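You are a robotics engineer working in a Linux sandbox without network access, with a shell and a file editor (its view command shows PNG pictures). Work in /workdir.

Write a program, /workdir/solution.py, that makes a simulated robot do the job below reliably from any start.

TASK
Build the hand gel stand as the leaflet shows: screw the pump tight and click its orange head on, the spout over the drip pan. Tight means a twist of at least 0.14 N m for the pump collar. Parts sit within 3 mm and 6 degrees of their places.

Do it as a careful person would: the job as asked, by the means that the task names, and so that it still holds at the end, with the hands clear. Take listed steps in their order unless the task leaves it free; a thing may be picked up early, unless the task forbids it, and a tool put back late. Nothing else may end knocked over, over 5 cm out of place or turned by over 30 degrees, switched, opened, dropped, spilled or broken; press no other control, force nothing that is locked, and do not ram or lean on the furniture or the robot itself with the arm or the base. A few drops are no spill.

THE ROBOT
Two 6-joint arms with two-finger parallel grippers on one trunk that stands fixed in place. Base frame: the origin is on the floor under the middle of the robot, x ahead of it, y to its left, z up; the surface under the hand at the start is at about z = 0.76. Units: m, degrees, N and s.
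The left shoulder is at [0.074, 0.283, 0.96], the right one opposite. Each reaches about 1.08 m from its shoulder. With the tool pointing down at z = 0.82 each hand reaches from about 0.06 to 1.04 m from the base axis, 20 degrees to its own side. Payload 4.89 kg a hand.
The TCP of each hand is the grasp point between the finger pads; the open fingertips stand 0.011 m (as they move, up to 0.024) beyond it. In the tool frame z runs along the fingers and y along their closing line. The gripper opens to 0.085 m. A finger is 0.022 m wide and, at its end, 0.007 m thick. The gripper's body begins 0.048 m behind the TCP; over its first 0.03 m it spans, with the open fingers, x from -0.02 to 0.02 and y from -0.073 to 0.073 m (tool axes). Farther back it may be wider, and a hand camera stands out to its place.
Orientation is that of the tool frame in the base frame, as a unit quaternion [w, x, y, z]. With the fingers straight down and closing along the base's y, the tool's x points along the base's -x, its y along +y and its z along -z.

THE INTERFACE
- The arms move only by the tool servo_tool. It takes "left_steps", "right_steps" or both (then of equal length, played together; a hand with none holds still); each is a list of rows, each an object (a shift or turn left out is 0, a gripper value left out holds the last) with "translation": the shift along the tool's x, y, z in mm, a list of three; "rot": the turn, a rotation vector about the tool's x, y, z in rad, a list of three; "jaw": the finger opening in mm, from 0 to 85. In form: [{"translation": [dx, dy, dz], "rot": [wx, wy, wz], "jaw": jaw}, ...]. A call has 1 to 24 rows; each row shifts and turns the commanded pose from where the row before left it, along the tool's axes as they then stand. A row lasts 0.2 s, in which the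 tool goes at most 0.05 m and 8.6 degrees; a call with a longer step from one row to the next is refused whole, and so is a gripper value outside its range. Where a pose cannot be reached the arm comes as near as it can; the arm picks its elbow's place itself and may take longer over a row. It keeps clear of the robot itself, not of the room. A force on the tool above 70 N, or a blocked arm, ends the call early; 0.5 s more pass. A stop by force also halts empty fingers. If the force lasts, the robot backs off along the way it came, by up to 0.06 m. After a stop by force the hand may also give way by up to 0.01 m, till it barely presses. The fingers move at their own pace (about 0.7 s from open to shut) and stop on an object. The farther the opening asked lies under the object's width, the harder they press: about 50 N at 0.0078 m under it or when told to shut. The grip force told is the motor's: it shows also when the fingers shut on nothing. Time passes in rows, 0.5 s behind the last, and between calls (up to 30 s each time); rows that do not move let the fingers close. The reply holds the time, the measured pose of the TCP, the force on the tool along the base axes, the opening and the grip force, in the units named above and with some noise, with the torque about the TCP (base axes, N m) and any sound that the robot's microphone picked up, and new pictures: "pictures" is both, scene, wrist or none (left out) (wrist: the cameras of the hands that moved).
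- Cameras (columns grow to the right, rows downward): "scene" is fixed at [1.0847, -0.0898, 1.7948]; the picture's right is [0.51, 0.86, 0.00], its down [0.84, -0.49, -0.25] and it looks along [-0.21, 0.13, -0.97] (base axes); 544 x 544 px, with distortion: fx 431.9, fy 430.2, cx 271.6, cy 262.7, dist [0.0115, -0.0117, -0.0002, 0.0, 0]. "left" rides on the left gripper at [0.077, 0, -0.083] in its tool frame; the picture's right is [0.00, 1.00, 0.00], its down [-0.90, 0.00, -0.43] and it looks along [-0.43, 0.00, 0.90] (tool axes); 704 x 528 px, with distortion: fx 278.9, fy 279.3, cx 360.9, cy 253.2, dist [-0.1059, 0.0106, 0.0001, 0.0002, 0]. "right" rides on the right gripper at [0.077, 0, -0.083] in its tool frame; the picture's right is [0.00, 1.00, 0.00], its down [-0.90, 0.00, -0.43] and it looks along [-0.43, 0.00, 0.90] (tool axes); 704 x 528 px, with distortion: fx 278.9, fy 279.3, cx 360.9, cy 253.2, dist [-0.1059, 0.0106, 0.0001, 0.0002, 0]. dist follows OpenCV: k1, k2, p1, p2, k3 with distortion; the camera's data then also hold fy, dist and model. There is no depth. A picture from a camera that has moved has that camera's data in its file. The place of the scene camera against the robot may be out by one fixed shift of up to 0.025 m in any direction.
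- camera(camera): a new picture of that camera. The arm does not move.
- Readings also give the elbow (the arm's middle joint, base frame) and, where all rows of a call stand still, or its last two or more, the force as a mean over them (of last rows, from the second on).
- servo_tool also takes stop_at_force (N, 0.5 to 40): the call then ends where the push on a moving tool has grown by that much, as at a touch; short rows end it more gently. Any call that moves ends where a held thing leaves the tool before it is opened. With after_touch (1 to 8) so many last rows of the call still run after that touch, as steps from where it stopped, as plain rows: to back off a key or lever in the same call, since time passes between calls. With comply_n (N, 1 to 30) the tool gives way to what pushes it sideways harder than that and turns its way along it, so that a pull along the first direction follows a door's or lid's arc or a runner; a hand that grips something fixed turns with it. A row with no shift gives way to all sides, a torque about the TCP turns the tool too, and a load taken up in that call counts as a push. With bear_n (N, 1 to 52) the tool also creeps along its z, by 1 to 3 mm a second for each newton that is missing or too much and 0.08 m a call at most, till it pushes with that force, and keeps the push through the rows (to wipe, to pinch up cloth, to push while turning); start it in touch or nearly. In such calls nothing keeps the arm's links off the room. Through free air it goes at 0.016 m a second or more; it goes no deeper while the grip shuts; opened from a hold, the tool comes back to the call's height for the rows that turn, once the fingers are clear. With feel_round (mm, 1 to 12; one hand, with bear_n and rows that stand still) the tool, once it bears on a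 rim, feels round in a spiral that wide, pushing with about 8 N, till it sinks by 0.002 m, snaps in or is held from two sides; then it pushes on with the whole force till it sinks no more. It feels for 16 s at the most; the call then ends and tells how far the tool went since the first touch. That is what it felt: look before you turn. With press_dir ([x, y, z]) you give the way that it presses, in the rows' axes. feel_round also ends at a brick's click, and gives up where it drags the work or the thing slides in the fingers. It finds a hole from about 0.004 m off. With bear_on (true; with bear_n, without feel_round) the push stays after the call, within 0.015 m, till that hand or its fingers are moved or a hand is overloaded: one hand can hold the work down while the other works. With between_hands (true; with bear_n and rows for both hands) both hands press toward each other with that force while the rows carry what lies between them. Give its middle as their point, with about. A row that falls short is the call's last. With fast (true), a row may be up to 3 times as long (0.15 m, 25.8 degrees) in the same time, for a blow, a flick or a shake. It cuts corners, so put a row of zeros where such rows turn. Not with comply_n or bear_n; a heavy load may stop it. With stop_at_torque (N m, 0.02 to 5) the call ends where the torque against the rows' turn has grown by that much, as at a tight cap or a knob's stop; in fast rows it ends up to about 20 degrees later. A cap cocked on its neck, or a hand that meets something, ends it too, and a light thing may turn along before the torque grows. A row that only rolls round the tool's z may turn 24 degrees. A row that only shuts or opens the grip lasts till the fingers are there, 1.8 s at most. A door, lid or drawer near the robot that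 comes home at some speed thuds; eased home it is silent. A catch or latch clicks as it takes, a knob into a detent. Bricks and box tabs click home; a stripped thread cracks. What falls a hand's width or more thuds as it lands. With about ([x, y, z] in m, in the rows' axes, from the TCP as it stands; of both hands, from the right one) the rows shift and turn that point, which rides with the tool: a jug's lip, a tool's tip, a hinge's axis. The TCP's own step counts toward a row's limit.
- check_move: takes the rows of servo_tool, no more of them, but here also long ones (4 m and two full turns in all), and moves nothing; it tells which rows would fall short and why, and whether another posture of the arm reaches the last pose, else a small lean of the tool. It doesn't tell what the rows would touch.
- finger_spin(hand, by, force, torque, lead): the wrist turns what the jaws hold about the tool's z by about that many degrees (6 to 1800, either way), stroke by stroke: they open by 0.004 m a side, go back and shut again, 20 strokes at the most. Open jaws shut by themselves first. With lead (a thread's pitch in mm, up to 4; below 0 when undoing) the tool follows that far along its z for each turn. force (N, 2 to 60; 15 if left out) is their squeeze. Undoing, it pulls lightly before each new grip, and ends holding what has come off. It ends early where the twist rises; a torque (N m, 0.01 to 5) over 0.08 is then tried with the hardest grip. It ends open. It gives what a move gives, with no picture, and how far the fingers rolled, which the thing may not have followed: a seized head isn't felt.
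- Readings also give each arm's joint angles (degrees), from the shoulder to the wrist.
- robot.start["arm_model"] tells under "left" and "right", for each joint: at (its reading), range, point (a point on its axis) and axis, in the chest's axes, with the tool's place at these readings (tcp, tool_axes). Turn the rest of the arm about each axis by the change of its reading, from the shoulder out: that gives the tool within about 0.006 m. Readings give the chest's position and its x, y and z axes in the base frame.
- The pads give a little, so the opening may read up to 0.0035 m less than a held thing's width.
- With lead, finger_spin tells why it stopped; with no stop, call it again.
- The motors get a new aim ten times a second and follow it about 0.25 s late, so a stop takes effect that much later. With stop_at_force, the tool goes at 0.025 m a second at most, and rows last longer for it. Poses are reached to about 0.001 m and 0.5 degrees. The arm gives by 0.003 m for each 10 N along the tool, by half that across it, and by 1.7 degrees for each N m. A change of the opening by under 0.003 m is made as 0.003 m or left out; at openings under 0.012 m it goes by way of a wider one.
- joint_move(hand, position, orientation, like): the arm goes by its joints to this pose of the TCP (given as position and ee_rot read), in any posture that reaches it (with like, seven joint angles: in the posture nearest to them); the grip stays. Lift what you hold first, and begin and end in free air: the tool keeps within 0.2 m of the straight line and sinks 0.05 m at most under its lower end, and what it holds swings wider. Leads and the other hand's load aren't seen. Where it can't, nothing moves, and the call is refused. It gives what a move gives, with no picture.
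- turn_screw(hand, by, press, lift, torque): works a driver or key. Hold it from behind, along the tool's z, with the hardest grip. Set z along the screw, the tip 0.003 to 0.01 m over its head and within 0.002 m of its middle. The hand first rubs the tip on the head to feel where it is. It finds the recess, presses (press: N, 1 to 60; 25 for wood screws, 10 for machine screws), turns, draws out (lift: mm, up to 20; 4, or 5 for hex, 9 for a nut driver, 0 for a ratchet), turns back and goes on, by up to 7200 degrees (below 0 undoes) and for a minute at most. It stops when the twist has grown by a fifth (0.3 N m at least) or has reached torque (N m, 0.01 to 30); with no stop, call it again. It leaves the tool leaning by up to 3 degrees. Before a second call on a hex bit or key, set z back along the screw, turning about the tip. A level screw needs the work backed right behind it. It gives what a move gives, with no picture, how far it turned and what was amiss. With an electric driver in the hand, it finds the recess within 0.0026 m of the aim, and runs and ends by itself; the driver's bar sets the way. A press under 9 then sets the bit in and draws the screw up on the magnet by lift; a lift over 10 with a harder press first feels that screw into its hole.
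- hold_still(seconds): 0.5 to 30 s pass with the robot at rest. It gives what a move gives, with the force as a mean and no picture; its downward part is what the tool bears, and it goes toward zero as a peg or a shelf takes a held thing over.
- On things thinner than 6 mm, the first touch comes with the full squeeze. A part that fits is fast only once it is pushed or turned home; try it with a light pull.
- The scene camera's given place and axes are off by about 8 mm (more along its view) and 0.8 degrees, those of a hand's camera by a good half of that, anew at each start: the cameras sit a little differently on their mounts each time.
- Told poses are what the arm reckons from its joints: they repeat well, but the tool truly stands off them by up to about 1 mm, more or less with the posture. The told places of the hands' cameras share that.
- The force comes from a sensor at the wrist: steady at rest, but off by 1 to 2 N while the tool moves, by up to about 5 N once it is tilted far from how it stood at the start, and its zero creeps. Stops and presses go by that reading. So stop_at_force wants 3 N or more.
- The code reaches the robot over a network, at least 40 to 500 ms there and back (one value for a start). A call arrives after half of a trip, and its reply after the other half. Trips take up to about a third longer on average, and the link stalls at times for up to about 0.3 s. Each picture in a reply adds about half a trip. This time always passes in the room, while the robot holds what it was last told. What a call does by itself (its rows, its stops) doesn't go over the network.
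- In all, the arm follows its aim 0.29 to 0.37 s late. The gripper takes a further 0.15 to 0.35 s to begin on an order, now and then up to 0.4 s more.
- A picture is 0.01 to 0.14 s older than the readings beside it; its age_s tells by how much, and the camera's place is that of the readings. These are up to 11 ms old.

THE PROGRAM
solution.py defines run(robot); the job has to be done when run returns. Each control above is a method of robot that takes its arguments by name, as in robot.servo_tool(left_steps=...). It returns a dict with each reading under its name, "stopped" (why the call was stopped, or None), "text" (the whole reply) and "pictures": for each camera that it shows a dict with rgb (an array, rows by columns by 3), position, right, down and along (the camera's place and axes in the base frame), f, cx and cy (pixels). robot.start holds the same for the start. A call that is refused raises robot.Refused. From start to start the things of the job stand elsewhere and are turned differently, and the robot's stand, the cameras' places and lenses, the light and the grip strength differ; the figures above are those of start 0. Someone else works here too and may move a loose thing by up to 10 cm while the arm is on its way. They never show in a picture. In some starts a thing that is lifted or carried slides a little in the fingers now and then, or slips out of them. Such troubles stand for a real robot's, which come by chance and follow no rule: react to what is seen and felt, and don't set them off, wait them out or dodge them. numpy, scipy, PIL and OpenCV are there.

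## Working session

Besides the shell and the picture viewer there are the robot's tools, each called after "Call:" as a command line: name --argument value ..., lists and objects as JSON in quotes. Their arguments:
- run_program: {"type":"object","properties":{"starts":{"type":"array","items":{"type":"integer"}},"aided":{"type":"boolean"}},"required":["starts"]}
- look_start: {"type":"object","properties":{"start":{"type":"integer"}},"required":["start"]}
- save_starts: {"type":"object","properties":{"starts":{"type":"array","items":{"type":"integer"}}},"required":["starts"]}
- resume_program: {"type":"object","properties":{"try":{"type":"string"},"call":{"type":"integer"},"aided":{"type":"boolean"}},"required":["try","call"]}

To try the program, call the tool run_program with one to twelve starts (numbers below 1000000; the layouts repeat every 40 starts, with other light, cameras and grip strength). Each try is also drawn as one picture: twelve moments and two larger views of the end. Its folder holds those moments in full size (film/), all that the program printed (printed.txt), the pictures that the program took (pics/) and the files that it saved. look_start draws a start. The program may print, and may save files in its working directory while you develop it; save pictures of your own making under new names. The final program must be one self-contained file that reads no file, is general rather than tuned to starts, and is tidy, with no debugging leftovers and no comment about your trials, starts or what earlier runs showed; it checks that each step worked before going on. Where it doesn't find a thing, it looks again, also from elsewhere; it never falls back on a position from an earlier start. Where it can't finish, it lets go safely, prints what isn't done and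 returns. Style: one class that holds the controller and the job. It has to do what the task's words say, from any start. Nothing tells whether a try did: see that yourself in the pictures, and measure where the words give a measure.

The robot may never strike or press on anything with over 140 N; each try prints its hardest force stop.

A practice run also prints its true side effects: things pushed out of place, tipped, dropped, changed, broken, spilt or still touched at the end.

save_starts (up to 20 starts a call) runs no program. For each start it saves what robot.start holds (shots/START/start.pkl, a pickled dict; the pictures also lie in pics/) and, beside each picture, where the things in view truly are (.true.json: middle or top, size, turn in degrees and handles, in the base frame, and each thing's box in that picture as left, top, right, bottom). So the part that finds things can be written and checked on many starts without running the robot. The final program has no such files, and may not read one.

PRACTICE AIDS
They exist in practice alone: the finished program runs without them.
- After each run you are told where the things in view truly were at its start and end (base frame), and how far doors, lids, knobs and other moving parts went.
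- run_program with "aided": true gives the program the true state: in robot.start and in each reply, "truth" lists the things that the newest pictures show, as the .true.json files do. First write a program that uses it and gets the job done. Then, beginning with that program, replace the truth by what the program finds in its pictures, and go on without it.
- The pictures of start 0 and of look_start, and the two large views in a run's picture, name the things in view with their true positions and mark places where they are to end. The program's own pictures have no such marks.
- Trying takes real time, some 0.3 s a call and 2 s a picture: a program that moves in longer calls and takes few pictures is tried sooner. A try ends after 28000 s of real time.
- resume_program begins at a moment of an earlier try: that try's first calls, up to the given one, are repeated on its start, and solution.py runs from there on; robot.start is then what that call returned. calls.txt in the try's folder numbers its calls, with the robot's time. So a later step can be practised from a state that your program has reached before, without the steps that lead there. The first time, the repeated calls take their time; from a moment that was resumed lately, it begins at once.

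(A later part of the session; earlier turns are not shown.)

```bash
cd /workdir && cat src/m_move.py src/n_look.py src/o_search.py
```

```text
# --------------------------------------------------------------------------------------------------------- job
STAND_OFF = 50.0
LIFT = 45.0
SQUEEZE = 2.5
TIGHT = 0.2
ATTEMPTS = 10
PECKS = sorted(lattice(*[np.arange(-2, 3) * 1.1] * 2, 0), key=norm)[:13]


class GelStand:
    """The controller and the job.  A step that fails raises RuntimeError."""

    def __init__(self, robot):
        self.robot, self.state = robot, dict(robot.start)
        self.mounts = {side: np.zeros(6) for side in SIDES}
        self.greens = {side: np.log((115, 145, 118)) for side in SIDES}
        self.grasps = {name: make_grasps(name) for name in PARTS}
        self.lenses = robot.start['pictures']
        self.aim = {side: self.tool(side) for side in SIDES}
        self.things = {}  # the pose of each thing whose place is known
        self.lost = {}  # where each part that has to be looked for was last
        self.unseen = 1030.0  # the height up to which there may be things that are not known
        self.built = []
        self.tight = False
        self.held = None
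        self.random = np.random.default_rng(0)

    # ------------------------------------------------------------------------------------------------ readings
    def command(self, control, **arguments):
        try:
            self.state = getattr(self.robot, control)(**arguments)
        except self.robot.Refused as refusal:
            raise RuntimeError(f'{control} was refused: {refusal}') from refusal
        return self.state

    def tool(self, side):
        rotation = Rotation.from_quat(np.roll(self.state[side + '_ee_rot'], -1)).as_matrix()
        return pose(1000 * np.array(self.state[side + '_position']), rotation)

    def angles(self, side):
        return np.delete(self.state[side + '_joint angles'], 2)

    def gap(self, side):
        return float(np.clip(1000 * self.state[side + '_finger_gap'], 0, 85))

    def gripping(self, side):
        return self.state[side + '_finger_force'] > 4 and self.gap(side) > 1

    def force(self, side):
        return np.array(self.state.get(side + '_mean force') or self.state[side + '_wrist_force'])

    def load(self, side):
        """Balls that cover the hand and what it holds, in the tool frame."""
        balls = hand_balls(self.gap(side))
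        if self.held and self.held.side == side:
            return np.r_[balls, carry(self.held.pose, SHAPES[self.held.name].balls)]
        return balls

    def scenery(self, *without):
        """The known things, as (shape, pose)."""
        return [(SHAPES[name], T) for name, T in self.things.items() if name not in without]

    def obstacles(self, side, *without):
        """All that an arm has to keep clear of."""
        found = self.scenery(*without)
        found += [(SHAPES[room], self.things[name])
                  for name, room in (('board', 'beside'), ('leaflet', 'easel')) if name in self.things]
        found += [(SHAPES['unseen room'], pose(self.unseen * Z))] if self.unseen else []
        return found + [(SHAPES['hand room'], self.tool(other)) for other in SIDES if other != side]

    # -------------------------------------------------------------------------------------------------- motion
    def follow(self, side, path, jaw=None, rest=3, **options):
        """Moves the tool through poses, a row for each, and lets it come to rest.  Tells what stopped it."""
        rows, aims = [], [self.aim[side]]
        for goal in path:
            step = untwist(inv(aims[-1]) @ goal)
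            shift, rot = step[:3].round(1), np.radians(step[3:]).round(3)
            rows.append({'translation': shift.tolist(), 'rot': rot.tolist()})
            aims.append(aims[-1] @ twist(np.r_[shift, np.degrees(rot)]))
        rows, aims = rows + [{} for _ in range(rest)], aims + aims[-1:] * rest
        if jaw is not None:
            rows[0]['jaw'] = float(jaw)
        for first in range(0, len(rows), 24):
            stopped = self.command('servo_tool', **{side + '_steps': rows[first:first + 24]}, **options)['stopped']
            self.aim[side] = aims[min(first + 24, len(rows))]
            if stopped:  # the rows go on from where the tool stands; its turn is read less finely than it is set
                tool = self.tool(side)
                steady = apart(tool, self.aim[side])[1] < 0.7
                self.aim[side] = pose(tool[:3, 3], self.aim[side][:3, :3]) if steady else tool
            if self.held and not self.gripping(self.held.side):
                raise RuntimeError(f'the {self.held.name} is not in the hand')
            if stopped:
                return stopped
        return None

    def line(self, side, goal, step=20.0, **options):
        length, angle = apart(self.aim[side], goal)
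        count = int(max(length / step, angle / 6)) + 1
        return self.follow(side, between(self.aim[side], goal, np.arange(1, count + 1) / count), **options)

    def settle(self, side, within=0.8):
        """In free air: takes out what the tool stands off its aim."""
        goal = self.aim[side]
        for _ in range(2):
            length, angle = apart(self.tool(side), goal)
            if length > within or angle > 0.6:
                self.aim[side] = self.tool(side) if angle > 0.6 else pose(self.tool(side)[:3, 3], goal[:3, :3])
                self.line(side, goal)

    def set_jaw(self, side, opening):
        self.follow(side, [], jaw=opening, rest=3)

    def route(self, side, goal):
        """A free way for the arm to a tool pose, or None: straight pieces in joint space, by way of higher poses."""
        ends = np.array([self.tool(side), goal])
        inward = unit((np.array([60, -420 * SIDES[side], 0]) - ends[:, :3, 3]) * (1, 1, 0))
        vias = [pose(up * Z + back * inward) @ ends for up in (50, 110, 190, 280) for back in (0, 120)]
        vias += [ends @ pose(-60 * Z), pose(lattice((450, 650), (-250, 0, 250), 1200)) @ DOWN]
        nodes = np.r_[[self.angles(side), joints(side, goal)], joints(side, np.concatenate(vias))]
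        if np.isnan(nodes[1, 0]):
            return None
        balls, obstacles = self.load(side), self.obstacles(side)

        def probe(q):
            tools, arm = forward(side, q)
            return tools, clearance(np.concatenate([carry(tools, balls), arm], 1), obstacles).min(1)

        at_ends = probe(nodes[:2])[1]
        for wanted, extra in ((22, 0), (12, 20), (5, 40)):
            strays = nodes[self.random.integers(0, 2, extra)] + self.random.normal(0, 1, (extra, 6)) * (15, 12, 15, 30, 25, 60)
            q = np.r_[nodes, np.clip(strays - (0, 12, 0, 0, 0, 0), JOINT_LOW, JOINT_HIGH)]
            q = q[~np.isnan(q[:, 0])]
            q = q[(probe(q)[1] > wanted) | (np.arange(len(q)) < 2)]
            lengths = norm((q[:, None] - q) * (2, 2, 1.5, 1, 1, 0.5), axis=2) + 8
            pieces = {}
            while True:
                total, before = dijkstra(lengths, indices=0, return_predecessors=True)
                if np.isinf(total[1]):
                    break
                way = [1]
                while way[0]:
                    way.insert(0, before[way[0]])
                for a, b in zip(way, way[1:]):
                    if (a, b) not in pieces:
                        count = int(abs((q[a] - q[b]) * (1, 1, 0.8, 0.5, 0.5, 0.3)).max() / 0.6) + 2
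                        tools, room = pieces[a, b] = probe(np.linspace(q[a], q[b], count))
                        away = norm(tools[:, None, :3, 3] - ends[:, :3, 3], axis=2)
                        if (room < np.minimum((at_ends - 1.5 + 0.15 * away).min(1), wanted)).any():
                            lengths[a, b] = lengths[b, a] = np.inf
                            break
                else:
                    return [pieces[pair] for pair in zip(way, way[1:])]
        return None

    def travel(self, side, goal, way=None):
        """Takes the tool to a pose along a free way, the slower the nearer it comes to things."""
        path, way = [], way or self.route(side, goal)
        if not way:
            raise RuntimeError(f'there is no free way for the {side} arm')
        for tools, room in way:
            steps = inv(tools[:-1]) @ tools[1:]
            turned = np.degrees(Rotation.from_matrix(steps[:, :3, :3]).magnitude())
            pace = np.clip(room[1:] / 30, 0.3, 1)
            effort = np.r_[0, np.cumsum(np.maximum(norm(steps[:, :3, 3], axis=1) / 42, turned / 7.5) / pace + 1e-6)]
            marks = np.interp(np.linspace(0, effort[-1], int(effort[-1]) + 2)[1:], effort, np.arange(len(tools)))
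            for mark in marks:
                k = min(int(mark), len(steps) - 1)
                path.append(between(tools[k], tools[k + 1], mark - k))
            path.append(tools[-1])
        stopped = self.follow(side, path, rest=2)
        if stopped or max(apart(self.tool(side), goal)) > 12:
            self.aim[side] = self.tool(side)
            raise RuntimeError(f'the {side} arm did not get through: {stopped}')
        self.settle(side, 1.5)

    def park(self, side):
        goal = pose((400, -560 * SIDES[side], 1200)) @ DOWN
        if apart(self.tool(side), goal)[0] > 20:
            self.travel(side, goal)

    def use(self, side):
        """Gives an arm the room above the table."""
        for other in SIDES:
            if other != side:
                self.park(other)

    # -------------------------------------------------------------------------------------------------- looking
    def view_of(self, camera, picture):
        balls = [np.r_[carry(self.tool(side), hand_balls(self.gap(side))),
                       forward(side, self.angles(side))[1]] for side in SIDES]
        return make_view(camera, picture, self.mounts[camera], np.concatenate(balls))

    def look(self, side):
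        view = self.view_of(side, self.robot.camera(camera=side)['pictures'][side])
        view.colours, self.greens[side] = colour_shares(view.image, self.greens[side])
        view.carried = self.carried(side, self.tool(side))
        return view

    def carried(self, side, tool):
        """What the hand holds at this tool pose, as a list of (shape, pose)."""
        held = self.held
        return [(SHAPES[held.name], tool @ held.pose)] if held and held.side == side else []

    def best_view(self, side, tools, points, normals, taken):
        """Of these tool poses the one that best shows a surface, and from a side that it was not seen from."""
        balls, scenery = self.load(side), self.scenery()
        tools = tools[tools[:, 2, 2] < -0.1]
        room = room_for(side, tools, balls, self.obstacles(side)).min(1)
        tools = tools[room > min(20, max(room.max(initial=0) - 3, 4))]
        if not len(tools):
            return None
        cameras = tools @ CAMERA
        ways = cameras[:, None, :3, 3] - points
        worth, ways = np.maximum((ways * normals).sum(2), 0) / norm(ways, axis=2) ** 2, unit(ways)
        ease = np.exp(-abs((joints(side, tools) - self.angles(side)) * (1, 1, 1, 1, 1, 0.5)).max(1) / 400
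                      - (angle_between(tools[:, :3, 2], -Z) / 100) ** 2)
        for view in taken:
            aside = norm(ways - unit(view.told[:3, 3] - points), axis=2)
            worth *= np.where(in_sight(view, points, scenery), np.clip(aside, 0.15, 0.75), 1)
            ease *= np.where(view.camera == side, 0.9 + 0.1 * norm(cameras[:, :3, 0] - view.told[:3, 0], axis=1), 1)
        view = self.view_of(side, self.lenses[side])
        pixels = project(view, apply(inv(cameras), points)) - view.middle
        order = np.argsort(-ease * (worth * (abs(pixels + (0, 95)) < (270, 135)).all(2)).sum(1))[:40]
        merits = []
        for k in order:
            view.told, view.carried = cameras[k], self.carried(side, tools[k])
            view.balls = carry(tools[k], hand_balls(self.gap(side)))
            merits.append(ease[k] * worth[k] @ in_sight(view, points, scenery))
        return tools[order[np.argmax(merits)]] if max(merits) > 0 else None

    def photograph(self, side, tools, points, normals, count, taken=()):
        """Takes pictures of a surface from several of these tool poses."""
        self.use(side)
        some, views = self.random.permutation(len(points))[:250], list(taken)
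        for _ in range(count):
            goal = self.best_view(side, tools, points[some], normals[some], views)
            if goal is not None:
                tools = tools[norm(tools[:, :3] - goal[:3], axis=(1, 2)) > 1e-6]
                if way := self.route(side, goal):
                    self.travel(side, goal, way)
                    views.append(self.look(side))
        return views

    def scan(self, points, count, distance, views=()):
        """Takes pictures of a stretch of the table with both hands."""
        for side in SIDES:
            tools = self.random.permutation(around(self.random.permutation(points)[:40], distance))[:5000]
            views = self.photograph(side, tools, points, Z + 0 * points, count, views)
        return views

    def inspect(self, side, name, count, distances=(190, 250), taken=()):
        """Takes close pictures of a thing from several sides."""
        shape, T = SHAPES[name], self.things[name]
        tools = np.concatenate([around([apply(T, shape.middle)], distance) for distance in distances])
        return self.photograph(side, tools, apply(T, shape.skin + shape.normal), shape.normal @ T[:3, :3].T, count, taken)

    # ------------------------------------------------------------------------------------------------- finding
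    def find_bench(self):
        """Finds the board, the foot and the leaflet from high up.  Returns the views and the fits of board and foot."""
        for side in SIDES:
            self.line(side, pose(60 * Z) @ self.aim[side])
        for shift in ((0, 0, 0), (40, 0, 50), (-50, 0, 20)):
            views = []
            for side, s in SIDES.items():
                self.use(side)
                for goal in pose(((640, -130 * s, 1190), (700, -260 * s, 1170))) @ turn(Z, (0, 90 * s)) @ DOWN:
                    self.travel(side, pose(shift) @ goal)
                    views.append(self.look(side))
            fits = find_board(views)
            if fits and min(fit.match for fit in fits) > 0.55:
                leaflet = find_leaflet(views, fits[0].pose)
                if leaflet.match > 0.4:
                    self.things.update(board=fits[0].pose, foot=fits[1].pose, leaflet=leaflet.pose)
                    return views, fits
        raise RuntimeError('the board with the foot and the leaflet was not found')

    def table(self):
        """Points over the board and the table round it."""
        return apply(self.things['board'], lattice(np.linspace(-290, 270, 15), np.linspace(-450, 490, 22), 20))

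    def survey(self):
        """Finds all things, and measures how the cameras sit on the hands."""
        views, fits = self.find_bench()

        def calibrate(spans, *without):
            fit_edges(fits, views, self.scenery('board', 'foot', *without), spans, calibrate=True)
            self.things.update(board=fits[0].pose, foot=fits[1].pose)

        self.unseen = 970.0
        views = self.scan(self.table(), 6, 330, views)
        calibrate((9, 7, 5, 3, 2, 2))
        post = guess(SHAPES['post'], self.things['board'] @ pose((-95, -150, 11)), (1, 1, 0.3, 1, 1, 3))
        fit_edges([post], views, self.scenery(), (4, 3, 2, 2))
        if post.match > 0.55:
            self.things['post'] = post.pose
        self.things.update(find_parts(PLAINEST_FIRST, views, self.things, self.table(), 0.55))
        self.lost = {name: None for name in PARTS if name not in self.things}
        self.search()
        close = [view for side in SIDES for view in self.inspect(side, 'foot', 3)]
        views += close
        calibrate((4, 3, 2, 2))
        self.review(close)

    def lose(self, name, T):
        self.things.pop(name, None)
        self.lost[name] = apply(T, SHAPES[name].middle)[:2]

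    def search(self, views=()):
        """Looks for the lost parts: in the views at hand, round where they were, then on the whole table."""
        stretches = [lattice(x + np.linspace(-170, 170, 11), y + np.linspace(-170, 170, 11), TABLE + 20)
                     for x, y in (spot for spot in self.lost.values() if spot is not None)]
        tries = [(points, 0, 0, 0.68) for points in stretches if views] + [(points, 3, 280, 0.62) for points in stretches]
        for points, count, distance, least in tries + [(self.table(), 6, distance, 0.55) for distance in (330, 280)]:
            if self.lost and count:
                for side in SIDES:
                    self.park(side)
                self.unseen = self.unseen or 900.0
                views = self.scan(points, count, distance)
            if self.lost and views:
                found = find_parts([name for name in PLAINEST_FIRST if name in self.lost], views, self.things, points, least)
                self.things.update(found)
                self.lost = {name: spot for name, spot in self.lost.items() if name not in found}
        if self.lost:
            raise RuntimeError('not found: ' + ', '.join(self.lost))
        self.unseen = None

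    def review(self, views, *without):
        """Checks the loose parts that the views show, and looks for those that have gone from their places."""
        for name in [name for name in PARTS if name in self.things and name not in (*self.built, *without)]:
            found = guess(SHAPES[name], self.things[name], (1, 1, 1, 1, 1, 1))
            fit_edges([found], views, self.scenery(name), (4, 3, 2))
            if found.seen > 150 and found.match < 0.45:
                self.lose(name, found.pose)
            elif found.seen > 150 and found.match > 0.65:
                self.things[name] = found.pose
        self.search(views)

    def locate(self, side, name):
        """Measures a loose part from close by, and finds it anew if it has been moved.  Returns the views."""
        for _ in range(3):
            views = self.inspect(side, name, 2)
            found = polish(SHAPES[name], self.things[name], views, self.scenery(name))
            if found.match > 0.58 and found.seen > 100:
                self.things[name] = found.pose
                self.review(views, name)
                return views
            self.lose(name, self.things[name])
            self.search(views)
        raise RuntimeError(f'the {name} does not show well enough')

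    def measure(self, names, views):
        """Measures the foot and these parts on it.  Returns their fits."""
        fits = {}
        for name in dict.fromkeys(['foot', *names]):
            doubt = (2, 2, 0.2, 0.05, 0.05, 1) if name == 'foot' else (2, 2, 1, 1, 1, 2)
            fits[name] = guess(SHAPES[name], self.things[name], doubt, self.things[name])
        fit_edges(list(fits.values()), views, self.scenery(*fits), (5, 3, 2, 2))
        if fits['foot'].seen > 300 and fits['foot'].match < 0.4:
            raise RuntimeError('the foot is not where it was')
        self.things.update({name: fit.pose for name, fit in fits.items() if fit.seen > 60 and fit.match > 0.45})
        return fits
```

```bash
cd /workdir && cat src/p_plan.py src/q_hand.py
```

```text
    # ------------------------------------------------------------------------------------------------ planning
    def seat(self, name):
        """Where a part belongs, as the foot stands."""
        if name == 'foot':
            return self.things['foot']
        return self.things['foot'] @ pose(-THREAD * (name == 'pump' and self.tight) * Z) @ PARTS[name].seat

    def seat_on(self, name, mate):
        """Where a part belongs, as the part that takes it really stands."""
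        nominal, T, top = self.seat(mate), self.things[mate], SHAPES[mate].high[2] * Z
        shift = (apply(T, top) - apply(nominal, top)) * (1, 1, 0)
        yaw = untwist(inv(nominal) @ T)[5] if mate in ('pan', 'cradle') else 0
        return pose(shift) @ nominal @ turn(Z, yaw) @ inv(nominal) @ self.seat(name)

    def lift(self, name, T):
        """How far a part has to be raised from this pose to come free."""
        x, y, z = T[:3, 3] - self.seat(name)[:3, 3]
        return max(LIFT, PARTS[name].rise + 20 - z) if np.hypot(x, y) < 15 else LIFT

    def rate(self, name, grasps, T, useful=True):
        """What each grasp of a part at this pose costs each arm, and the tool poses that go with the costs."""
        tools = (T @ PARTS[name].same)[:, None] @ grasps['tool']
        level = (tools[..., 2, 2] < 0.05) & (abs(tools[..., 2, 1]) < 0.8)
        costs, chosen = [], []
        for side, wanted in zip(SIDES, np.broadcast_to(useful, (2, len(grasps)))):
            obstacles = self.obstacles(side, name)
            room = np.where((wanted & level)[..., None], (12.0, 30.0), 0)
            for width in np.unique(grasps['width']):
                shut, wide = hand_balls(width), hand_balls(opening_for(width))
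                checks = [(0, 0, shut), (0, 0, wide), (0, STAND_OFF, wide), (0, STAND_OFF / 2, wide)]
                for up, back, balls in checks + [(up, 0, shut) for up in np.arange(self.lift(name, T), 5, -22)]:
                    open_ = (room > LEAST_ROOM).all(-1) & (grasps['width'] == width)
                    room[open_] = np.minimum(room[open_], room_for(
                        side, pose(up * Z) @ tools[open_] @ pose(-back * Z), balls, obstacles))
            cost = awkwardness(side, tools, room)
            costs.append(cost.min(0))
            chosen.append(tools[cost.argmin(0), np.arange(len(grasps))])
        return SimpleNamespace(cost=np.array(costs), tool=np.array(chosen))

    def resting_places(self, name):
        """Free poses on the board in which to put a part down and take it anew."""
        shape, board, others = SHAPES[name], self.things['board'], self.scenery(name)
        spots = apply(board, lattice(np.linspace(-100, 100, 7), np.linspace(-285, 285, 16), BOARD))
        rings = np.multiply.outer(np.arange(10, 130, 12), turn(Z, np.arange(0, 360, 12.0))[:, :3, 0])
        probes = spots[:, None, None] + rings + 15 * Z
        free = clearance(np.pad(probes, [(0, 0)] * 3 + [(0, 1)]), others).min(2) > 13
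        merit = np.cumprod(free, 1).sum(1) - norm(spots[:, :2] - (700, 0), axis=1) / 120
        places = []
        for _ in range(3):
            spot = spots[merit.argmax()]
            merit[norm(spots - spot, axis=1) < 130] = -np.inf
            for up in PARTS[name].rests:
                places += [T for T in pose(spot) @ resting(shape, up, range(0, 360, 45))
                           if clearance(carry(pose(15 * Z) @ T, shape.balls), others).min() > 10]
        return places

    def plan(self, name, aside=False):
        """The next leg of a part's way to its seat: the arm, the grasp, and the pose in which to let go.
        With aside it leads to a resting place in any case."""
        grasps, T = self.grasps[name], self.things[name]
        if self.rate(name, grasps, T).cost.min() > 9:
            more = make_grasps(name, scant=True)
            grasps = np.r_[grasps, more[np.isfinite(self.rate(name, more, T).cost).any(0)]]
        nodes = [self.rate(name, grasps, T), self.rate(name, grasps, self.seat(name), grasps['firm'])]
        known = np.isfinite(nodes[0].cost) | np.isfinite(nodes[1].cost)
        for useful, enough in ((None, 28), (known, 50), (True, np.inf)):
            if useful is not None and all(np.isfinite(node.cost).any() for node in nodes[:2]):
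                nodes[2:] = [self.rate(name, grasps, place, useful) for place in self.resting_places(name)]
            legs = {(a, b): nodes[a].cost + nodes[b].cost + grasps['strain'] * (1 if b == 1 else 0.3)
                    for a in range(len(nodes)) for b in range(1, len(nodes))}
            lengths = np.full((len(nodes), len(nodes)), np.inf)
            for pair, costs in legs.items():
                lengths[pair] = np.inf if aside and pair == (0, 1) else costs.min() + 6
            total, before = dijkstra(lengths, indices=0, return_predecessors=True)
            if total[1] < enough:
                break
        if np.isinf(total[1]):
            raise RuntimeError(f'there is no way to take the {name} and fit it')
        stop = 1
        while before[stop]:
            stop = before[stop]
        arm, k = np.unravel_index(legs[0, stop].argmin(), legs[0, stop].shape)
        held = inv(grasps['tool'][k])
        return SimpleNamespace(name=name, side=list(SIDES)[arm], width=grasps['width'][k], pose=held, cost=total[1],
                               start=nodes[0].tool[arm, k] @ held, goal=nodes[stop].tool[arm, k] @ held, final=stop == 1)

    def in_the_way_later(self):
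        """The parts that would be hard to reach once those before them are built in."""
        now, names = dict(self.things), []
        for name in PARTS:
            if name != 'pan' and self.rate(name, self.grasps[name], now[name]).cost.min() > 12:
                names.append(name)
            self.things[name] = self.seat(name)
        self.things = now
        return names

    def from_above(self, point, gap, turns, name):
        """The arm and the tool pose to work on a part from above, with room to turn through these angles."""
        options = []
        for side in SIDES:
            poses = pose(point) @ turn(Z, np.arange(0, 360, 10.0)) @ DOWN
            tools = pose(np.outer((0, 25, STAND_OFF), Z))[:, None, None] @ poses @ turn(Z, turns)[:, None]
            tools = tools.reshape(-1, 4, 4)
            room = room_for(side, tools, hand_balls(gap), self.obstacles(side, name))
            options += zip(awkwardness(side, tools, room).reshape(-1, len(poses)).max(0), [side] * len(poses), poses)
        cost, side, tool = min(options, key=lambda option: option[0])
        if np.isinf(cost):
            raise RuntimeError(f'there is no room for a hand over the {name}')
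        return side, tool

    # ------------------------------------------------------------------------------------------------ handling
    def come_in(self, side, tool, opening):
        """Brings the open hand in front of a tool pose."""
        self.use(side)
        self.set_jaw(side, opening)
        self.travel(side, tool @ pose(-STAND_OFF * Z))

    def reach(self, side, tool):
        """Goes the last stretch to a tool pose, feeling its way."""
        self.line(side, tool @ pose((5 - STAND_OFF) * Z), step=3, rest=0)
        if self.line(side, tool, step=3, stop_at_force=6) and apart(self.tool(side), tool)[0] > 2.5:
            self.back_out(side)
            raise RuntimeError('the fingers met something')

    def back_out(self, side):
        self.line(side, self.aim[side] @ pose(-STAND_OFF * Z), step=10)

    def pick(self, name, aside=False):
        """Takes a part and lifts it."""
        side, shape = self.plan(name, aside).side, SHAPES[name]
        views = self.locate(side, name)
        leg = self.plan(name, aside)
        if leg.side != side:
            side, views = leg.side, self.inspect(leg.side, name, 2)
        self.come_in(side, leg.start @ inv(leg.pose), opening_for(leg.width))
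        last = [self.look(side)]
        fits = [guess(shape, leg.start, (1.5, 1.5, 1.5, 1.5, 1.5, 1.5)) for _ in range(2)]
        for fit, some in zip(fits, (last, views + last)):
            fit_edges([fit], some, self.scenery(name), (3, 2, 2))
        if fits[0].match < 0.45:
            self.lose(name, leg.start)
            self.search(last)
            raise RuntimeError(f'the {name} has been moved')
        start = fits[1].pose
        self.reach(side, start @ inv(leg.pose))
        self.set_jaw(side, leg.width - SQUEEZE)
        # The jaws centre the part between them, but leave it where it is along the pads.
        leg.pose = pose((inv(self.tool(side)) @ start @ inv(leg.pose))[:3, 3] * (1, 0, 1)) @ leg.pose
        self.held = leg
        del self.things[name]
        self.line(side, pose(self.lift(name, start) * Z) @ self.aim[side], step=6)
        self.check_hold(self.look(side))

    def check_hold(self, view):
        """Measures how the part sits between the fingers."""
        held, tool = self.held, self.tool(self.held.side)
        view = SimpleNamespace(**{**vars(view), 'carried': []})
        fits = []
        for doubt, spans in (((0.5, 0.5, 0.5, 1, 3, 1), (4, 3, 2, 2)), ((3, 0.5, 3, 1, 8, 1), (16, 10, 6, 3, 2, 2))):
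            fits.append(guess(SHAPES[held.name], tool @ held.pose, doubt, tool))
            fit_edges(fits[-1:], [view], self.scenery(), spans)
        stayed, slid = fits
        found = slid if slid.match > stayed.match + 0.08 else stayed
        if found.match < 0.4:
            raise RuntimeError(f'the {held.name} does not sit in the hand as it should')
        held.pose = inv(tool) @ found.pose

    def let_go(self):
        held, self.held = self.held, None
        self.things[held.name] = self.tool(held.side) @ held.pose
        self.set_jaw(held.side, opening_for(held.width))
        self.back_out(held.side)

    def put_down(self, goal):
        """Sets the held part down at a pose."""
        held = self.held
        self.travel(held.side, pose(LIFT * Z) @ goal @ inv(held.pose))
        with contextlib.suppress(RuntimeError):
            self.check_hold(self.look(held.side))
        tool = goal @ inv(held.pose)
        if not self.line(held.side, pose(5 * Z) @ tool, step=3, stop_at_force=5):
            self.line(held.side, pose(-8 * Z) @ tool, step=1, stop_at_force=4)
        self.let_go()

    def empty_hand(self):
        """After a step went wrong: puts down what is held, and finds what is missing."""
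        held = self.held
        if held and self.gripping(held.side):
            grasp = np.array([(inv(held.pose), held.width, 0, False)], self.grasps[held.name].dtype)
            arm = list(SIDES).index(held.side)
            places = [self.rate(held.name, grasp, T) for T in self.resting_places(held.name) + [held.start]]
            best = min(places, key=lambda place: place.cost[arm, 0])
            self.put_down(best.tool[arm, 0] @ held.pose if np.isfinite(best.cost[arm, 0]) else held.start)
        elif held:
            self.held = None
            self.lose(held.name, self.tool(held.side) @ held.pose)
            self.line(held.side, pose(STAND_OFF * Z) @ self.aim[held.side], step=5, stop_at_force=10)
        self.search()

    # ------------------------------------------------------------------------------------------------- fitting
    def line_up(self):
        """Brings the held part over its seat, and measures it and what takes it.
        Returns the pose in which it has to pass each of its gates, taken down to the height of the seat."""
        held = self.held
        name, side, gates = held.name, held.side, PARTS[held.name].gates
        twin, mates = inv(self.seat(name)) @ held.goal, [mate for mate, _ in gates]

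        def hover():
            return pose((PARTS[name].rise + 14) * Z) @ self.seat_on(name, mates[0]) @ twin @ inv(held.pose)

        points, normals = [], []
        for mate, height in gates:
            shape, T = SHAPES[mate], self.things[mate]
            near = np.argsort(norm(apply(T, shape.skin) - apply(self.seat(name), height * Z), axis=1))[:300]
            points.append(apply(T, (shape.skin + shape.normal)[near]))
            normals.append(shape.normal[near] @ T[:3, :3].T)
        tools = pose(lattice((-60, -30, 0, 30, 60), (-60, -30, 0, 30, 60), (15, 45))) @ hover()
        views = self.photograph(side, tools, np.concatenate(points), np.concatenate(normals), 2)
        if views:
            self.check_hold(views[-1])
            self.measure(mates, views)
        self.travel(side, hover())
        views.append(self.look(side))
        self.check_hold(views[-1])
        self.measure(mates, views)
        return [(self.seat_on(name, mate) @ twin, height) for mate, height in gates]

    def height(self):
        """How far the held part is above its seat."""
        return (self.tool(self.held.side) @ self.held.pose - self.seat(self.held.name))[2, 3]

    def lower(self, gates, aside, floor):
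        """Lowers the held part through its gates till it meets something: gently at each gate, firmly between."""
        held, height = self.held, self.height()
        for place, gate in gates + [(gates[-1][0], floor)]:
            for level, step, force in ((gate + 4, 2.5, 10), (gate - 5, 0.7, 4)):
                if level < height - 0.5:
                    height = level
                    if self.line(held.side, pose(aside + level * Z) @ place @ inv(held.pose), step, stop_at_force=force):
                        return

    def insert(self):
        """Puts the held part in its seat.  Where it does not go in, it backs off and tries again a little aside."""
        held, gates = self.held, self.line_up()
        side, (place, level) = held.side, gates[0]
        floor = 8 if held.name == 'head' else 0
        for peck in PECKS:
            aside = self.things['foot'][:3, :3] @ peck
            self.line(side, pose(aside + (level + 4) * Z) @ place @ inv(held.pose), step=3)
            self.settle(side)
            self.lower(gates, aside, floor)
            height = self.height()
            if self.click_on() if held.name == 'head' else height < 2.5:
                return self.let_go()
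            place, gate = min([gate for gate in gates if gate[1] > height - 3] or gates[:1], key=lambda gate: gate[1])
            level = max(gate, height) if height > gate - 12 else height + 2
            self.line(side, pose((level + 4 - height) * Z) @ self.aim[side], step=2)
        self.line(side, pose((PARTS[held.name].rise + 20 - self.height()) * Z) @ self.aim[side], step=3)
        raise RuntimeError(f'the {held.name} does not go in')

    def press(self, side, limit):
        """Pushes down in small steps till something clicks or the force is at the limit, and eases off.
        Tells how far the tool sank."""
        rest, top = self.force(side)[2], self.tool(side)[2, 3]
        for _ in range(25):
            clicked = bool(self.state.get('heard'))
            self.line(side, pose(-2.5 * Z) @ self.aim[side])
            if clicked or self.force(side)[2] - rest > limit or top - self.tool(side)[2, 3] > 12:
                break
        sunk = top - self.tool(side)[2, 3]
        for _ in range(8):
            push = self.force(side)[2] - rest
            if push > 3:
                self.line(side, pose(0.35 * push * Z) @ self.aim[side], step=3)
        self.aim[side] = pose(self.tool(side)[:3, 3], self.aim[side][:3, :3])
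        return sunk

    def click_on(self):
        """Pushes the held head onto the pump's stem as hard as the grip allows.  Tells whether the stem took it."""
        side = self.held.side
        self.set_jaw(side, 0)
        return self.press(side, min(self.state[side + '_finger_force'] - 4, 42)) > 2.5

    def press_home(self):
        """Presses the head the rest of the way with the fingertips."""
        top = apply(self.things['head'], (SHAPES['head'].high[2] + fingertip(0)) * Z)
        side, tool = self.from_above(top, 0, [0.0], 'head')
        self.come_in(side, tool, 0)
        self.line(side, pose(5 * Z) @ tool, step=3, stop_at_force=6)
        if self.line(side, pose(-6 * Z) @ tool, step=0.7, stop_at_force=4):
            self.press(side, 55)
        self.back_out(side)

    def screw(self):
        """Turns the pump's collar, stroke by stroke, till the twist at the wrist shows that it is tight."""
        width, stroke = 2 * SHAPES['pump'].half[0, 0], np.linspace(-35, 35, 21)
        grip = (2 + fingertip(width)) * Z
        side, tool = self.from_above(apply(self.seat_on('pump', 'pump'), grip), width + 10, stroke[::4], 'pump')
        path = tool @ turn(Z, stroke) @ pose(np.outer(stroke - stroke[0], Z) * PITCH / 360)
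        self.come_in(side, path[0], width + 10)
        self.reach(side, path[0])
        zeros = []
        for _ in range(16):
            zeros.append(self.state[side + '_ft_torque'][2])
            self.set_jaw(side, width - SQUEEZE - 1)
            if not self.gripping(side):
                break
            if self.follow(side, path[1:], stop_at_torque=0.06):
                self.tight = self.tighten(side, path, np.mean(zeros[-4:]))
            if self.tight:  # the twist has pushed the bottle to the end of its play
                middle = pose(apply(self.things['foot'] @ PARTS['pump'].seat, grip), self.aim[side][:3, :3])
                self.follow(side, pose(np.outer((1.5, 1.5, 0), Z)) @ middle @ turn(Z, -4))
            self.set_jaw(side, width + 10)
            if self.tight:
                break
            self.line(side, path[0])
            self.settle(side)
        self.back_out(side)
        if not self.tight:
            raise RuntimeError('the pump does not get tight')
        self.things['pump'] = self.seat('pump')

    def tighten(self, side, path, zero):
        """Goes on along the stroke in small steps.  Tells whether the twist has become enough."""
        done = np.argmin([apart(self.tool(side), tool)[1] for tool in path])
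        for tool in between(path[done], path[-1], np.linspace(0, 1, 2 * (len(path) - done) - 1)[1:]):
            self.follow(side, [tool])
            if self.state[side + '_ft_torque'][2] - zero > TIGHT:
                return True
        return False
```

```bash
cd /workdir && cat src/r_job.py dev/lab.py dev/draw.py dev/build.sh dev/lib.py
```

```text
    # ----------------------------------------------------------------------------------------------- the steps
    def offset(self, name):
        """How far a part is from its seat: across, in height, and in degrees."""
        seat, T = self.seat(name), self.things[name]
        if name == 'pump':
            T = pose(T[:3, 3], align(Z, T[:3, 2])[:3, :3] @ seat[:3, :3])
        x, y, z = apply(T, SHAPES[name].middle) - apply(seat, SHAPES[name].middle)
        return np.hypot(x, y), z, apart(seat, T)[1]

    def seated(self, name):
        across, height, angle = self.offset(name)
        return across < 3.5 and abs(height) < 2.5 and angle < 6

    def check(self, side, name):
        """Looks at a part that should be in its seat, and tells whether it is."""
        twins = self.things[name] @ PARTS[name].same
        self.things[name] = min(twins, key=lambda T: sum(apart(T, self.seat(name))))
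        if name == 'pump':
            self.things[name] = pose(self.things[name][:3, 3], self.seat(name)[:3, :3])
        if self.offset(name)[0] > 10:
            return False
        views = self.inspect(side, name, 2)
        found = self.measure([name], views)[name]
        if found.match < 0.45:
            found = polish(SHAPES[name], self.things[name], views, self.scenery(name))
            if found.match > 0.55:
                self.things[name] = found.pose
            return False
        return self.seated(name)

    def nearest_arm(self, name):
        return 'left' if self.things[name][1, 3] > 0 else 'right'

    def install(self, name):
        """Brings a part a step nearer to its seat.  Tells whether it is there."""
        side = self.nearest_arm(name)
        if self.offset(name)[0] > 10 or not self.check(side, name):
            self.pick(name)
            side = self.held.side
            if not self.held.final:
                self.put_down(self.held.goal)
                return False
            self.insert()
            if not self.check(side, name):
                across, height, _ = self.offset(name)
                if name != 'head' or across > 4 or not 0 < height < 9:
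                    return False
                self.press_home()
                return self.check(side, name)
        if name == 'pump' and not self.tight:
            self.screw()
            return self.check(side, name)
        return True

    def put_aside(self, name):
        self.pick(name, aside=True)
        self.put_down(self.held.goal)
        return True

    def insist(self, step, name, attempts=ATTEMPTS):
        """Repeats a step till it tells that it is done."""
        for _ in range(attempts):
            try:
                self.empty_hand()
                if step(name):
                    return True
            except RuntimeError as trouble:
                print(f'{name}: {trouble}')
        return False

    def build(self):
        self.survey()
        for name in self.in_the_way_later():
            self.insist(self.put_aside, name, 3)
        for name in PARTS:
            if not self.insist(self.install, name):
                raise RuntimeError(f'the {name} could not be fitted')
            self.built.append(name)
            print(f'{name}: fitted')

    def finish(self):
        """Leaves the hands empty and clear of the stand."""
        if self.held:
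            with contextlib.suppress(RuntimeError):
                self.empty_hand()
        for side in SIDES:
            with contextlib.suppress(RuntimeError):
                self.park(side)

    def run(self):
        try:
            self.build()
        except RuntimeError as trouble:
            print(f'Stopped: {trouble}.')
        self.finish()
        missing = [name for name in PARTS if name not in self.built]
        print('Not done: ' + ', '.join(missing) + '.' if missing else 'The stand is built.')


def run(robot):
    GelStand(robot).run()

import pickle,time,os,sys,traceback
np.set_printoptions(precision=1,suppress=True,linewidth=220)
class Counter:
    def __init__(s,r): s.r=r; s.n=0; s.start=r.start; s.Refused=r.Refused; s.truth={}; s.fresh=set()
    def __getattr__(s,k):
        def f(**kw):
            out=getattr(s.r,k)(**kw); s.n+=1
            if k=='camera': s.fresh=set()
            for t in out.get('truth') or []:
                s.truth[t['name']]=t
                if k=='camera': s.fresh.add(t['name'])
            return out
        return f
FITS=[]; _fit=fit_edges
def fit_edges(guesses,views,obstacles,*a,**k):
    before=[g.pose for g in guesses]; _fit(guesses,views,obstacles,*a,**k); FITS.append((guesses,views,obstacles,before)); del FITS[:-40]
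WHO={id(v):k for k,v in SHAPES.items()}
def pack(v):
    d=dict(vars(v)); d['image']=v.image.astype('u1'); d['colours']=None; d['balls']=v.balls.astype('f4'); d['carried']=[(WHO[id(a)],b) for a,b in v.carried]; d['mount']=v.mount.copy(); return d
Base=GelStand
class GelStand(Base):
    def __init__(s,robot):
        robot=Counter(robot); s.resumed=False
        if os.path.exists('/workdir/dev/resume.txt') and robot.start['clock']>0:
            d=pickle.load(open(open('/workdir/dev/resume.txt').read().strip(),'rb'))
            robot.n=d.pop('n'); s.__dict__.update(d); s.robot=robot; s.grasps={n:make_grasps(n) for n in PARTS}; s.resumed=True
        else: super().__init__(robot)
        s.ims=[]; s.nv=0; os.makedirs('views',exist_ok=True)
    def say(s,*a): print('[%d %.0f]'%(s.robot.n,s.state['clock']),*a,flush=True)
    def mark(s,tag):
        d={k:v for k,v in s.__dict__.items() if k not in('robot','grasps','ims','resumed')}; d['n']=s.robot.n
        pickle.dump(d,open(f'state_{s.robot.n}.pkl','wb')); s.say('MARK',tag)
    def err(s,name,T):
        t=s.robot.truth.get(NAMES[name])
        return '' if not t else ('err' if NAMES[name] in s.robot.fresh else 'olderr')+str(apply(T,SHAPES[name].middle)-1000*np.array(t['centre']))
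    def show(s,view,g,label,obst=()):
        s.ims.append(overlay(view,[(g.shape,g.pose)],obst,label='%d %s %.2f'%(s.robot.n,label,g.match),size=240))
    def look(s,side):
        v=Base.look(s,side); d=pack(v); ok,d['image']=cv2.imencode('.jpg',d['image'],[1,97])
        d.update(things=dict(s.things),tool=s.tool(side),held=s.held and dict(vars(s.held)),truth={k:s.robot.truth[k] for k in s.robot.fresh},gap=s.gap(side))
        pickle.dump(d,open(f'views/{s.robot.n}.pkl','wb')); return v
    def command(s,control,**k):
        r=Base.command(s,control,**k)
        if r.get('heard'): s.say('HEARD',r['heard'])
        if r['stopped'] and 'force on the tool change' not in r['stopped'] and 'torque grew' not in r['stopped']: s.say('STOPPED',r['stopped'])
        return r
    def survey(s):
        if s.resumed: return
        Base.survey(s); s.say('survey',{k:v.round(1).tolist() for k,v in s.mounts.items()},s.err('foot',s.things['foot'])); s.mark('surveyed')
    def in_the_way_later(s):
        n=[] if s.built else Base.in_the_way_later(s); s.say('early',n); return n
    def insist(s,step,name,*a):
        return True if name in s.built else Base.insist(s,step,name,*a)
    def install(s,name):
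        s.mark(name)
        try: return Base.install(s,name)
        except RuntimeError as e: s.say('TROUBLE',e,[f.name for f in traceback.extract_tb(e.__traceback__)][1:]); raise
    def lose(s,name,T):
        s.say('LOSE',name,T[:3,3],s.err(name,T)); Base.lose(s,name,T)
    def search(s,views=()):
        lost=list(s.lost); Base.search(s,views)
        for n in lost: s.say('FOUND',n,s.things[n][:3,3],s.err(n,s.things[n]))
    def review(s,views,*w):
        FITS.clear(); se=s.search; s.search=lambda v:None
        try: Base.review(s,views,*w)
        finally: del s.search
        low=['%s %.2f/%d'%(WHO[id(f[0][0].shape)],f[0][0].match,f[0][0].seen) for f in FITS if f[0][0].seen>100 and f[0][0].match<.62]
        if low: s.say('  review low',low)
        s.search(views)
    def locate(s,side,name):
        T0=s.things[name]; views=Base.locate(s,side,name); g=guess(SHAPES[name],s.things[name],[.01]*6); _fit([g],views,s.scenery(name),(2,))
        s.say('  locate',name,side,'%.2f/%d'%(g.match,g.seen),s.things[name][:3,3],'moved %.1f'%norm(apply(T0,g.shape.middle)-apply(g.pose,g.shape.middle)),'tilt %.1f'%angle_between(g.pose[:3,2],Z),s.err(name,g.pose)); s.show(views[0],g,'locate '+name,s.scenery(name)); return views
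    def plan(s,name,aside=False):
        t=time.process_time(); l=Base.plan(s,name,aside); s.leg=l; s.plantime=time.process_time()-t; return l
    def reach(s,side,tool):
        if FITS and len(FITS)>1 and len(FITS[-2][1])==1 and s.leg.name==WHO[id(FITS[-2][0][0].shape)]:
            l=s.leg; a,b=FITS[-2][0][0],FITS[-1][0][0]
            s.say('  leg',l.name,l.side,'final' if l.final else 'STAGE %s up %s'%(l.goal[:3,3],l.goal[2,:3]),'w',l.width,'cost %.0f'%l.cost,'tilt %.0f>%.0f'%(angle_between(tool[:3,2],-Z),angle_between((l.goal@inv(l.pose))[:3,2],-Z)),'last %.2f/%d all %.2f'%(a.match,a.seen,b.match),untwist(inv(l.start)@b.pose))
            s.show(FITS[-2][1][0],b,'pre '+l.name); FITS.clear()
        Base.reach(s,side,tool)
    def check_hold(s,view):
        h=s.held; G0=h.pose; tool=s.tool(h.side); FITS.clear()
        try: Base.check_hold(s,view)
        finally:
            gs=[f[0][0] for f in FITS]
            s.say('  hold',h.name,'gap %.1f/%.0f'%(s.gap(h.side),s.state[h.side+'_finger_force']),*['| %.2f/%d %s'%(g.match,g.seen,untwist(inv(tool)@g.pose@inv(G0))) for g in gs],s.err(h.name,tool@h.pose))
            g=max(gs,key=lambda g:g.match); v=SimpleNamespace(**{**vars(view),'carried':[]}); s.show(v,g,'hold '+h.name)
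    def measure(s,names,views):
        before=dict(s.things)
        try: fits=Base.measure(s,names,views)
        finally:
            gs=FITS[-1][0]; s.say('  measure',len(views),*['| %s %.2f/%d %s %s'%(WHO[id(g.shape)],g.match,g.seen,untwist(inv(s.seat(WHO[id(g.shape)]) if k else before['foot'])@g.pose) if k else untwist(inv(before['foot'])@g.pose)[[0,1,5]],s.err(WHO[id(g.shape)],g.pose)) for k,g in enumerate(gs)])
            if len(views)!=2 or not s.held: s.show(views[-1],gs[-1],'meas '+WHO[id(gs[-1].shape)],s.scenery(WHO[id(gs[-1].shape)]))
        return fits
    def lower(s,gates,aside,floor):
        Base.lower(s,gates,aside,floor); h=s.held
        s.say('  lower',h.name,'aside',aside[:2],'h %.1f'%s.height(),'off',((s.tool(h.side)@h.pose)-gates[-1][0])[:2,3],'F',s.force(h.side),'stop' if s.state['stopped'] else 'free')
    def press(s,side,limit):
        r=Base.press(s,side,limit); s.say('  press limit %.0f sunk %.1f'%(limit,r)); return r
    def tighten(s,side,path,zero):
        n=s.robot.n; r=Base.tighten(s,side,path,zero); s.say('  tighten',r,'steps',s.robot.n-n,'M %.2f zero %.2f'%(s.state[side+'_ft_torque'][2],zero),'F',s.force(side),'grip',s.state[side+'_finger_force']); return r
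    def check(s,side,name):
        r=Base.check(s,side,name); s.say('CHECK',name,r,np.array(s.offset(name))); return r
    def run(s):
        try: Base.run(s)
        finally:
            for k in range(0,len(s.ims),48): sheet(s.ims[k:k+48],8,f'dbg{k//48}.png')
            print('cpu %.0f'%time.process_time())

NAMES={'foot':'gel stand foot','pan':'drip pan','grid':'drip grid','post':'square post','cradle':'bottle cradle','sleeve':'spacer sleeve','bottle':'empty refill bottle','ring':'neck ring','pump':'pump collar','head':'pump head','sign':'hand gel sign','board':'green parts board','leaflet':'gel stand leaflet'}
def overlay(view,items,obstacles=(),size=400,focus=None,label='',margin=25,up=4):
    """items: list of (shape,T). Returns BGR crop with the model edges."""
    U=[project(view,apply(inv(eye_of(view))@T,outline(view,s,T,list(obstacles))[0])) for s,T in items]
    A=np.concatenate([project(view,apply(inv(eye_of(view))@T,s.edge)) for s,T in (focus or items)])
    H,W=view.image.shape[:2]
    lo=np.clip(A.min(0),0,(W,H))-margin; hi=np.clip(A.max(0),0,(W,H))+margin; c=(lo+hi)/2; r=max((hi-lo).max()/2,30); k=size/(2*r)
    M=np.array([[k,0,size/2-k*c[0]],[0,k,size/2-k*c[1]]])
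    im=cv2.warpAffine(view.image[...,::-1].clip(0,255).astype('u1'),M,(size,size),flags=cv2.INTER_CUBIC)
    for u,col in zip(U,itertools.cycle([(0,0,255),(0,255,255),(255,0,255),(255,255,0)])):
        for p in u@M[:,:2].T+M[:,2]: cv2.circle(im,(int(p[0]*16),int(p[1]*16)),10,col,-1,cv2.LINE_AA,4)
    cv2.putText(im,label,(3,13),cv2.FONT_HERSHEY_SIMPLEX,0.42,(0,0,0),3);cv2.putText(im,label,(3,13),cv2.FONT_HERSHEY_SIMPLEX,0.42,(255,255,255),1)
    return im
def sheet(ims,c=4,out='/workdir/tmp/m.png'):
    h=max(i.shape[0] for i in ims);w=max(i.shape[1] for i in ims); M=np.zeros(((len(ims)+c-1)//c*h,c*w,3),'u1')
    for k,i in enumerate(ims): M[k//c*h:k//c*h+i.shape[0],k%c*w:k%c*w+i.shape[1]]=i
    cv2.imwrite(out,M)
def true_pose(name,t):
    """Only right for upright things."""
    T=turn(Z,t['yaw']-90.); s=SHAPES[name]; mid=s.middle.copy()
    if name=='foot': mid[2]=12
    T[:3,3]=1000*np.array(t['centre'])-T[:3,:3]@mid
    if name=='board': T[2,3]=760
    return T
def true_leaflet(t):
    # frame: origin at the middle of the sheet's lower edge, z up the sheet, x out of its face
    T=pose(np.r_[1000*np.array(t['centre'][:2]),760])@turn(Z,t['yaw']-90.)
    return T@pose((96.5,0,0))@turn(Y,-27.)
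def rough_pose(name,t):
    if name=='leaflet': return true_leaflet(t)
    T=true_pose(name,t)
    if t['tilt']>45:
        T=turn(Z,t['yaw']-90.)@turn(Y if name=='sign' else X,float(t['tilt'])); T[:3,3]=1000*np.array(t['centre'])-T[:3,:3]@SHAPES[name].middle
    return T
#!/bin/bash
# build.sh [lab]: solution.py from src, with the logging harness appended on request
cd /workdir; if [ "$1" = lab ]; then shift; cat src/[a-z]_*.py dev/draw.py dev/lab.py "$@" > solution.py; else cat src/[a-z]_*.py > solution.py; fi
import glob,pickle,sys,time,json
sys.path[:0]=['/workdir/dev','/workdir/tmp']
_S=''.join(open(_f).read() for _f in sorted(glob.glob('/workdir/src/[a-z]_*.py'))+['/workdir/dev/draw.py']); open('/workdir/tmp/all.py','w').write(_S)
exec(compile(_S,'/workdir/tmp/all.py','exec'))
np.set_printoptions(precision=2,suppress=True,linewidth=160)
def load(path):
    d=pickle.load(open(path,'rb')); V=[SimpleNamespace(**v) for v in d['views'] if v['camera']!='scene']; M={c:np.zeros(6) for c in SIDES}; ref={c:np.log([115,145,118.]) for c in SIDES}
    for v in V:
        v.image=v.image.astype('f4'); v.mount=M[v.camera]; v.balls=v.balls.astype(float); v.colours,ref[v.camera]=colour_shares(v.image,ref[v.camera])
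    return V,d['truth']
def paint(c): return np.clip(c[...,:4]@np.array([[255,60,0],[0,120,255],[255,255,255],[0,70,0]]),0,255).astype('u1')
```

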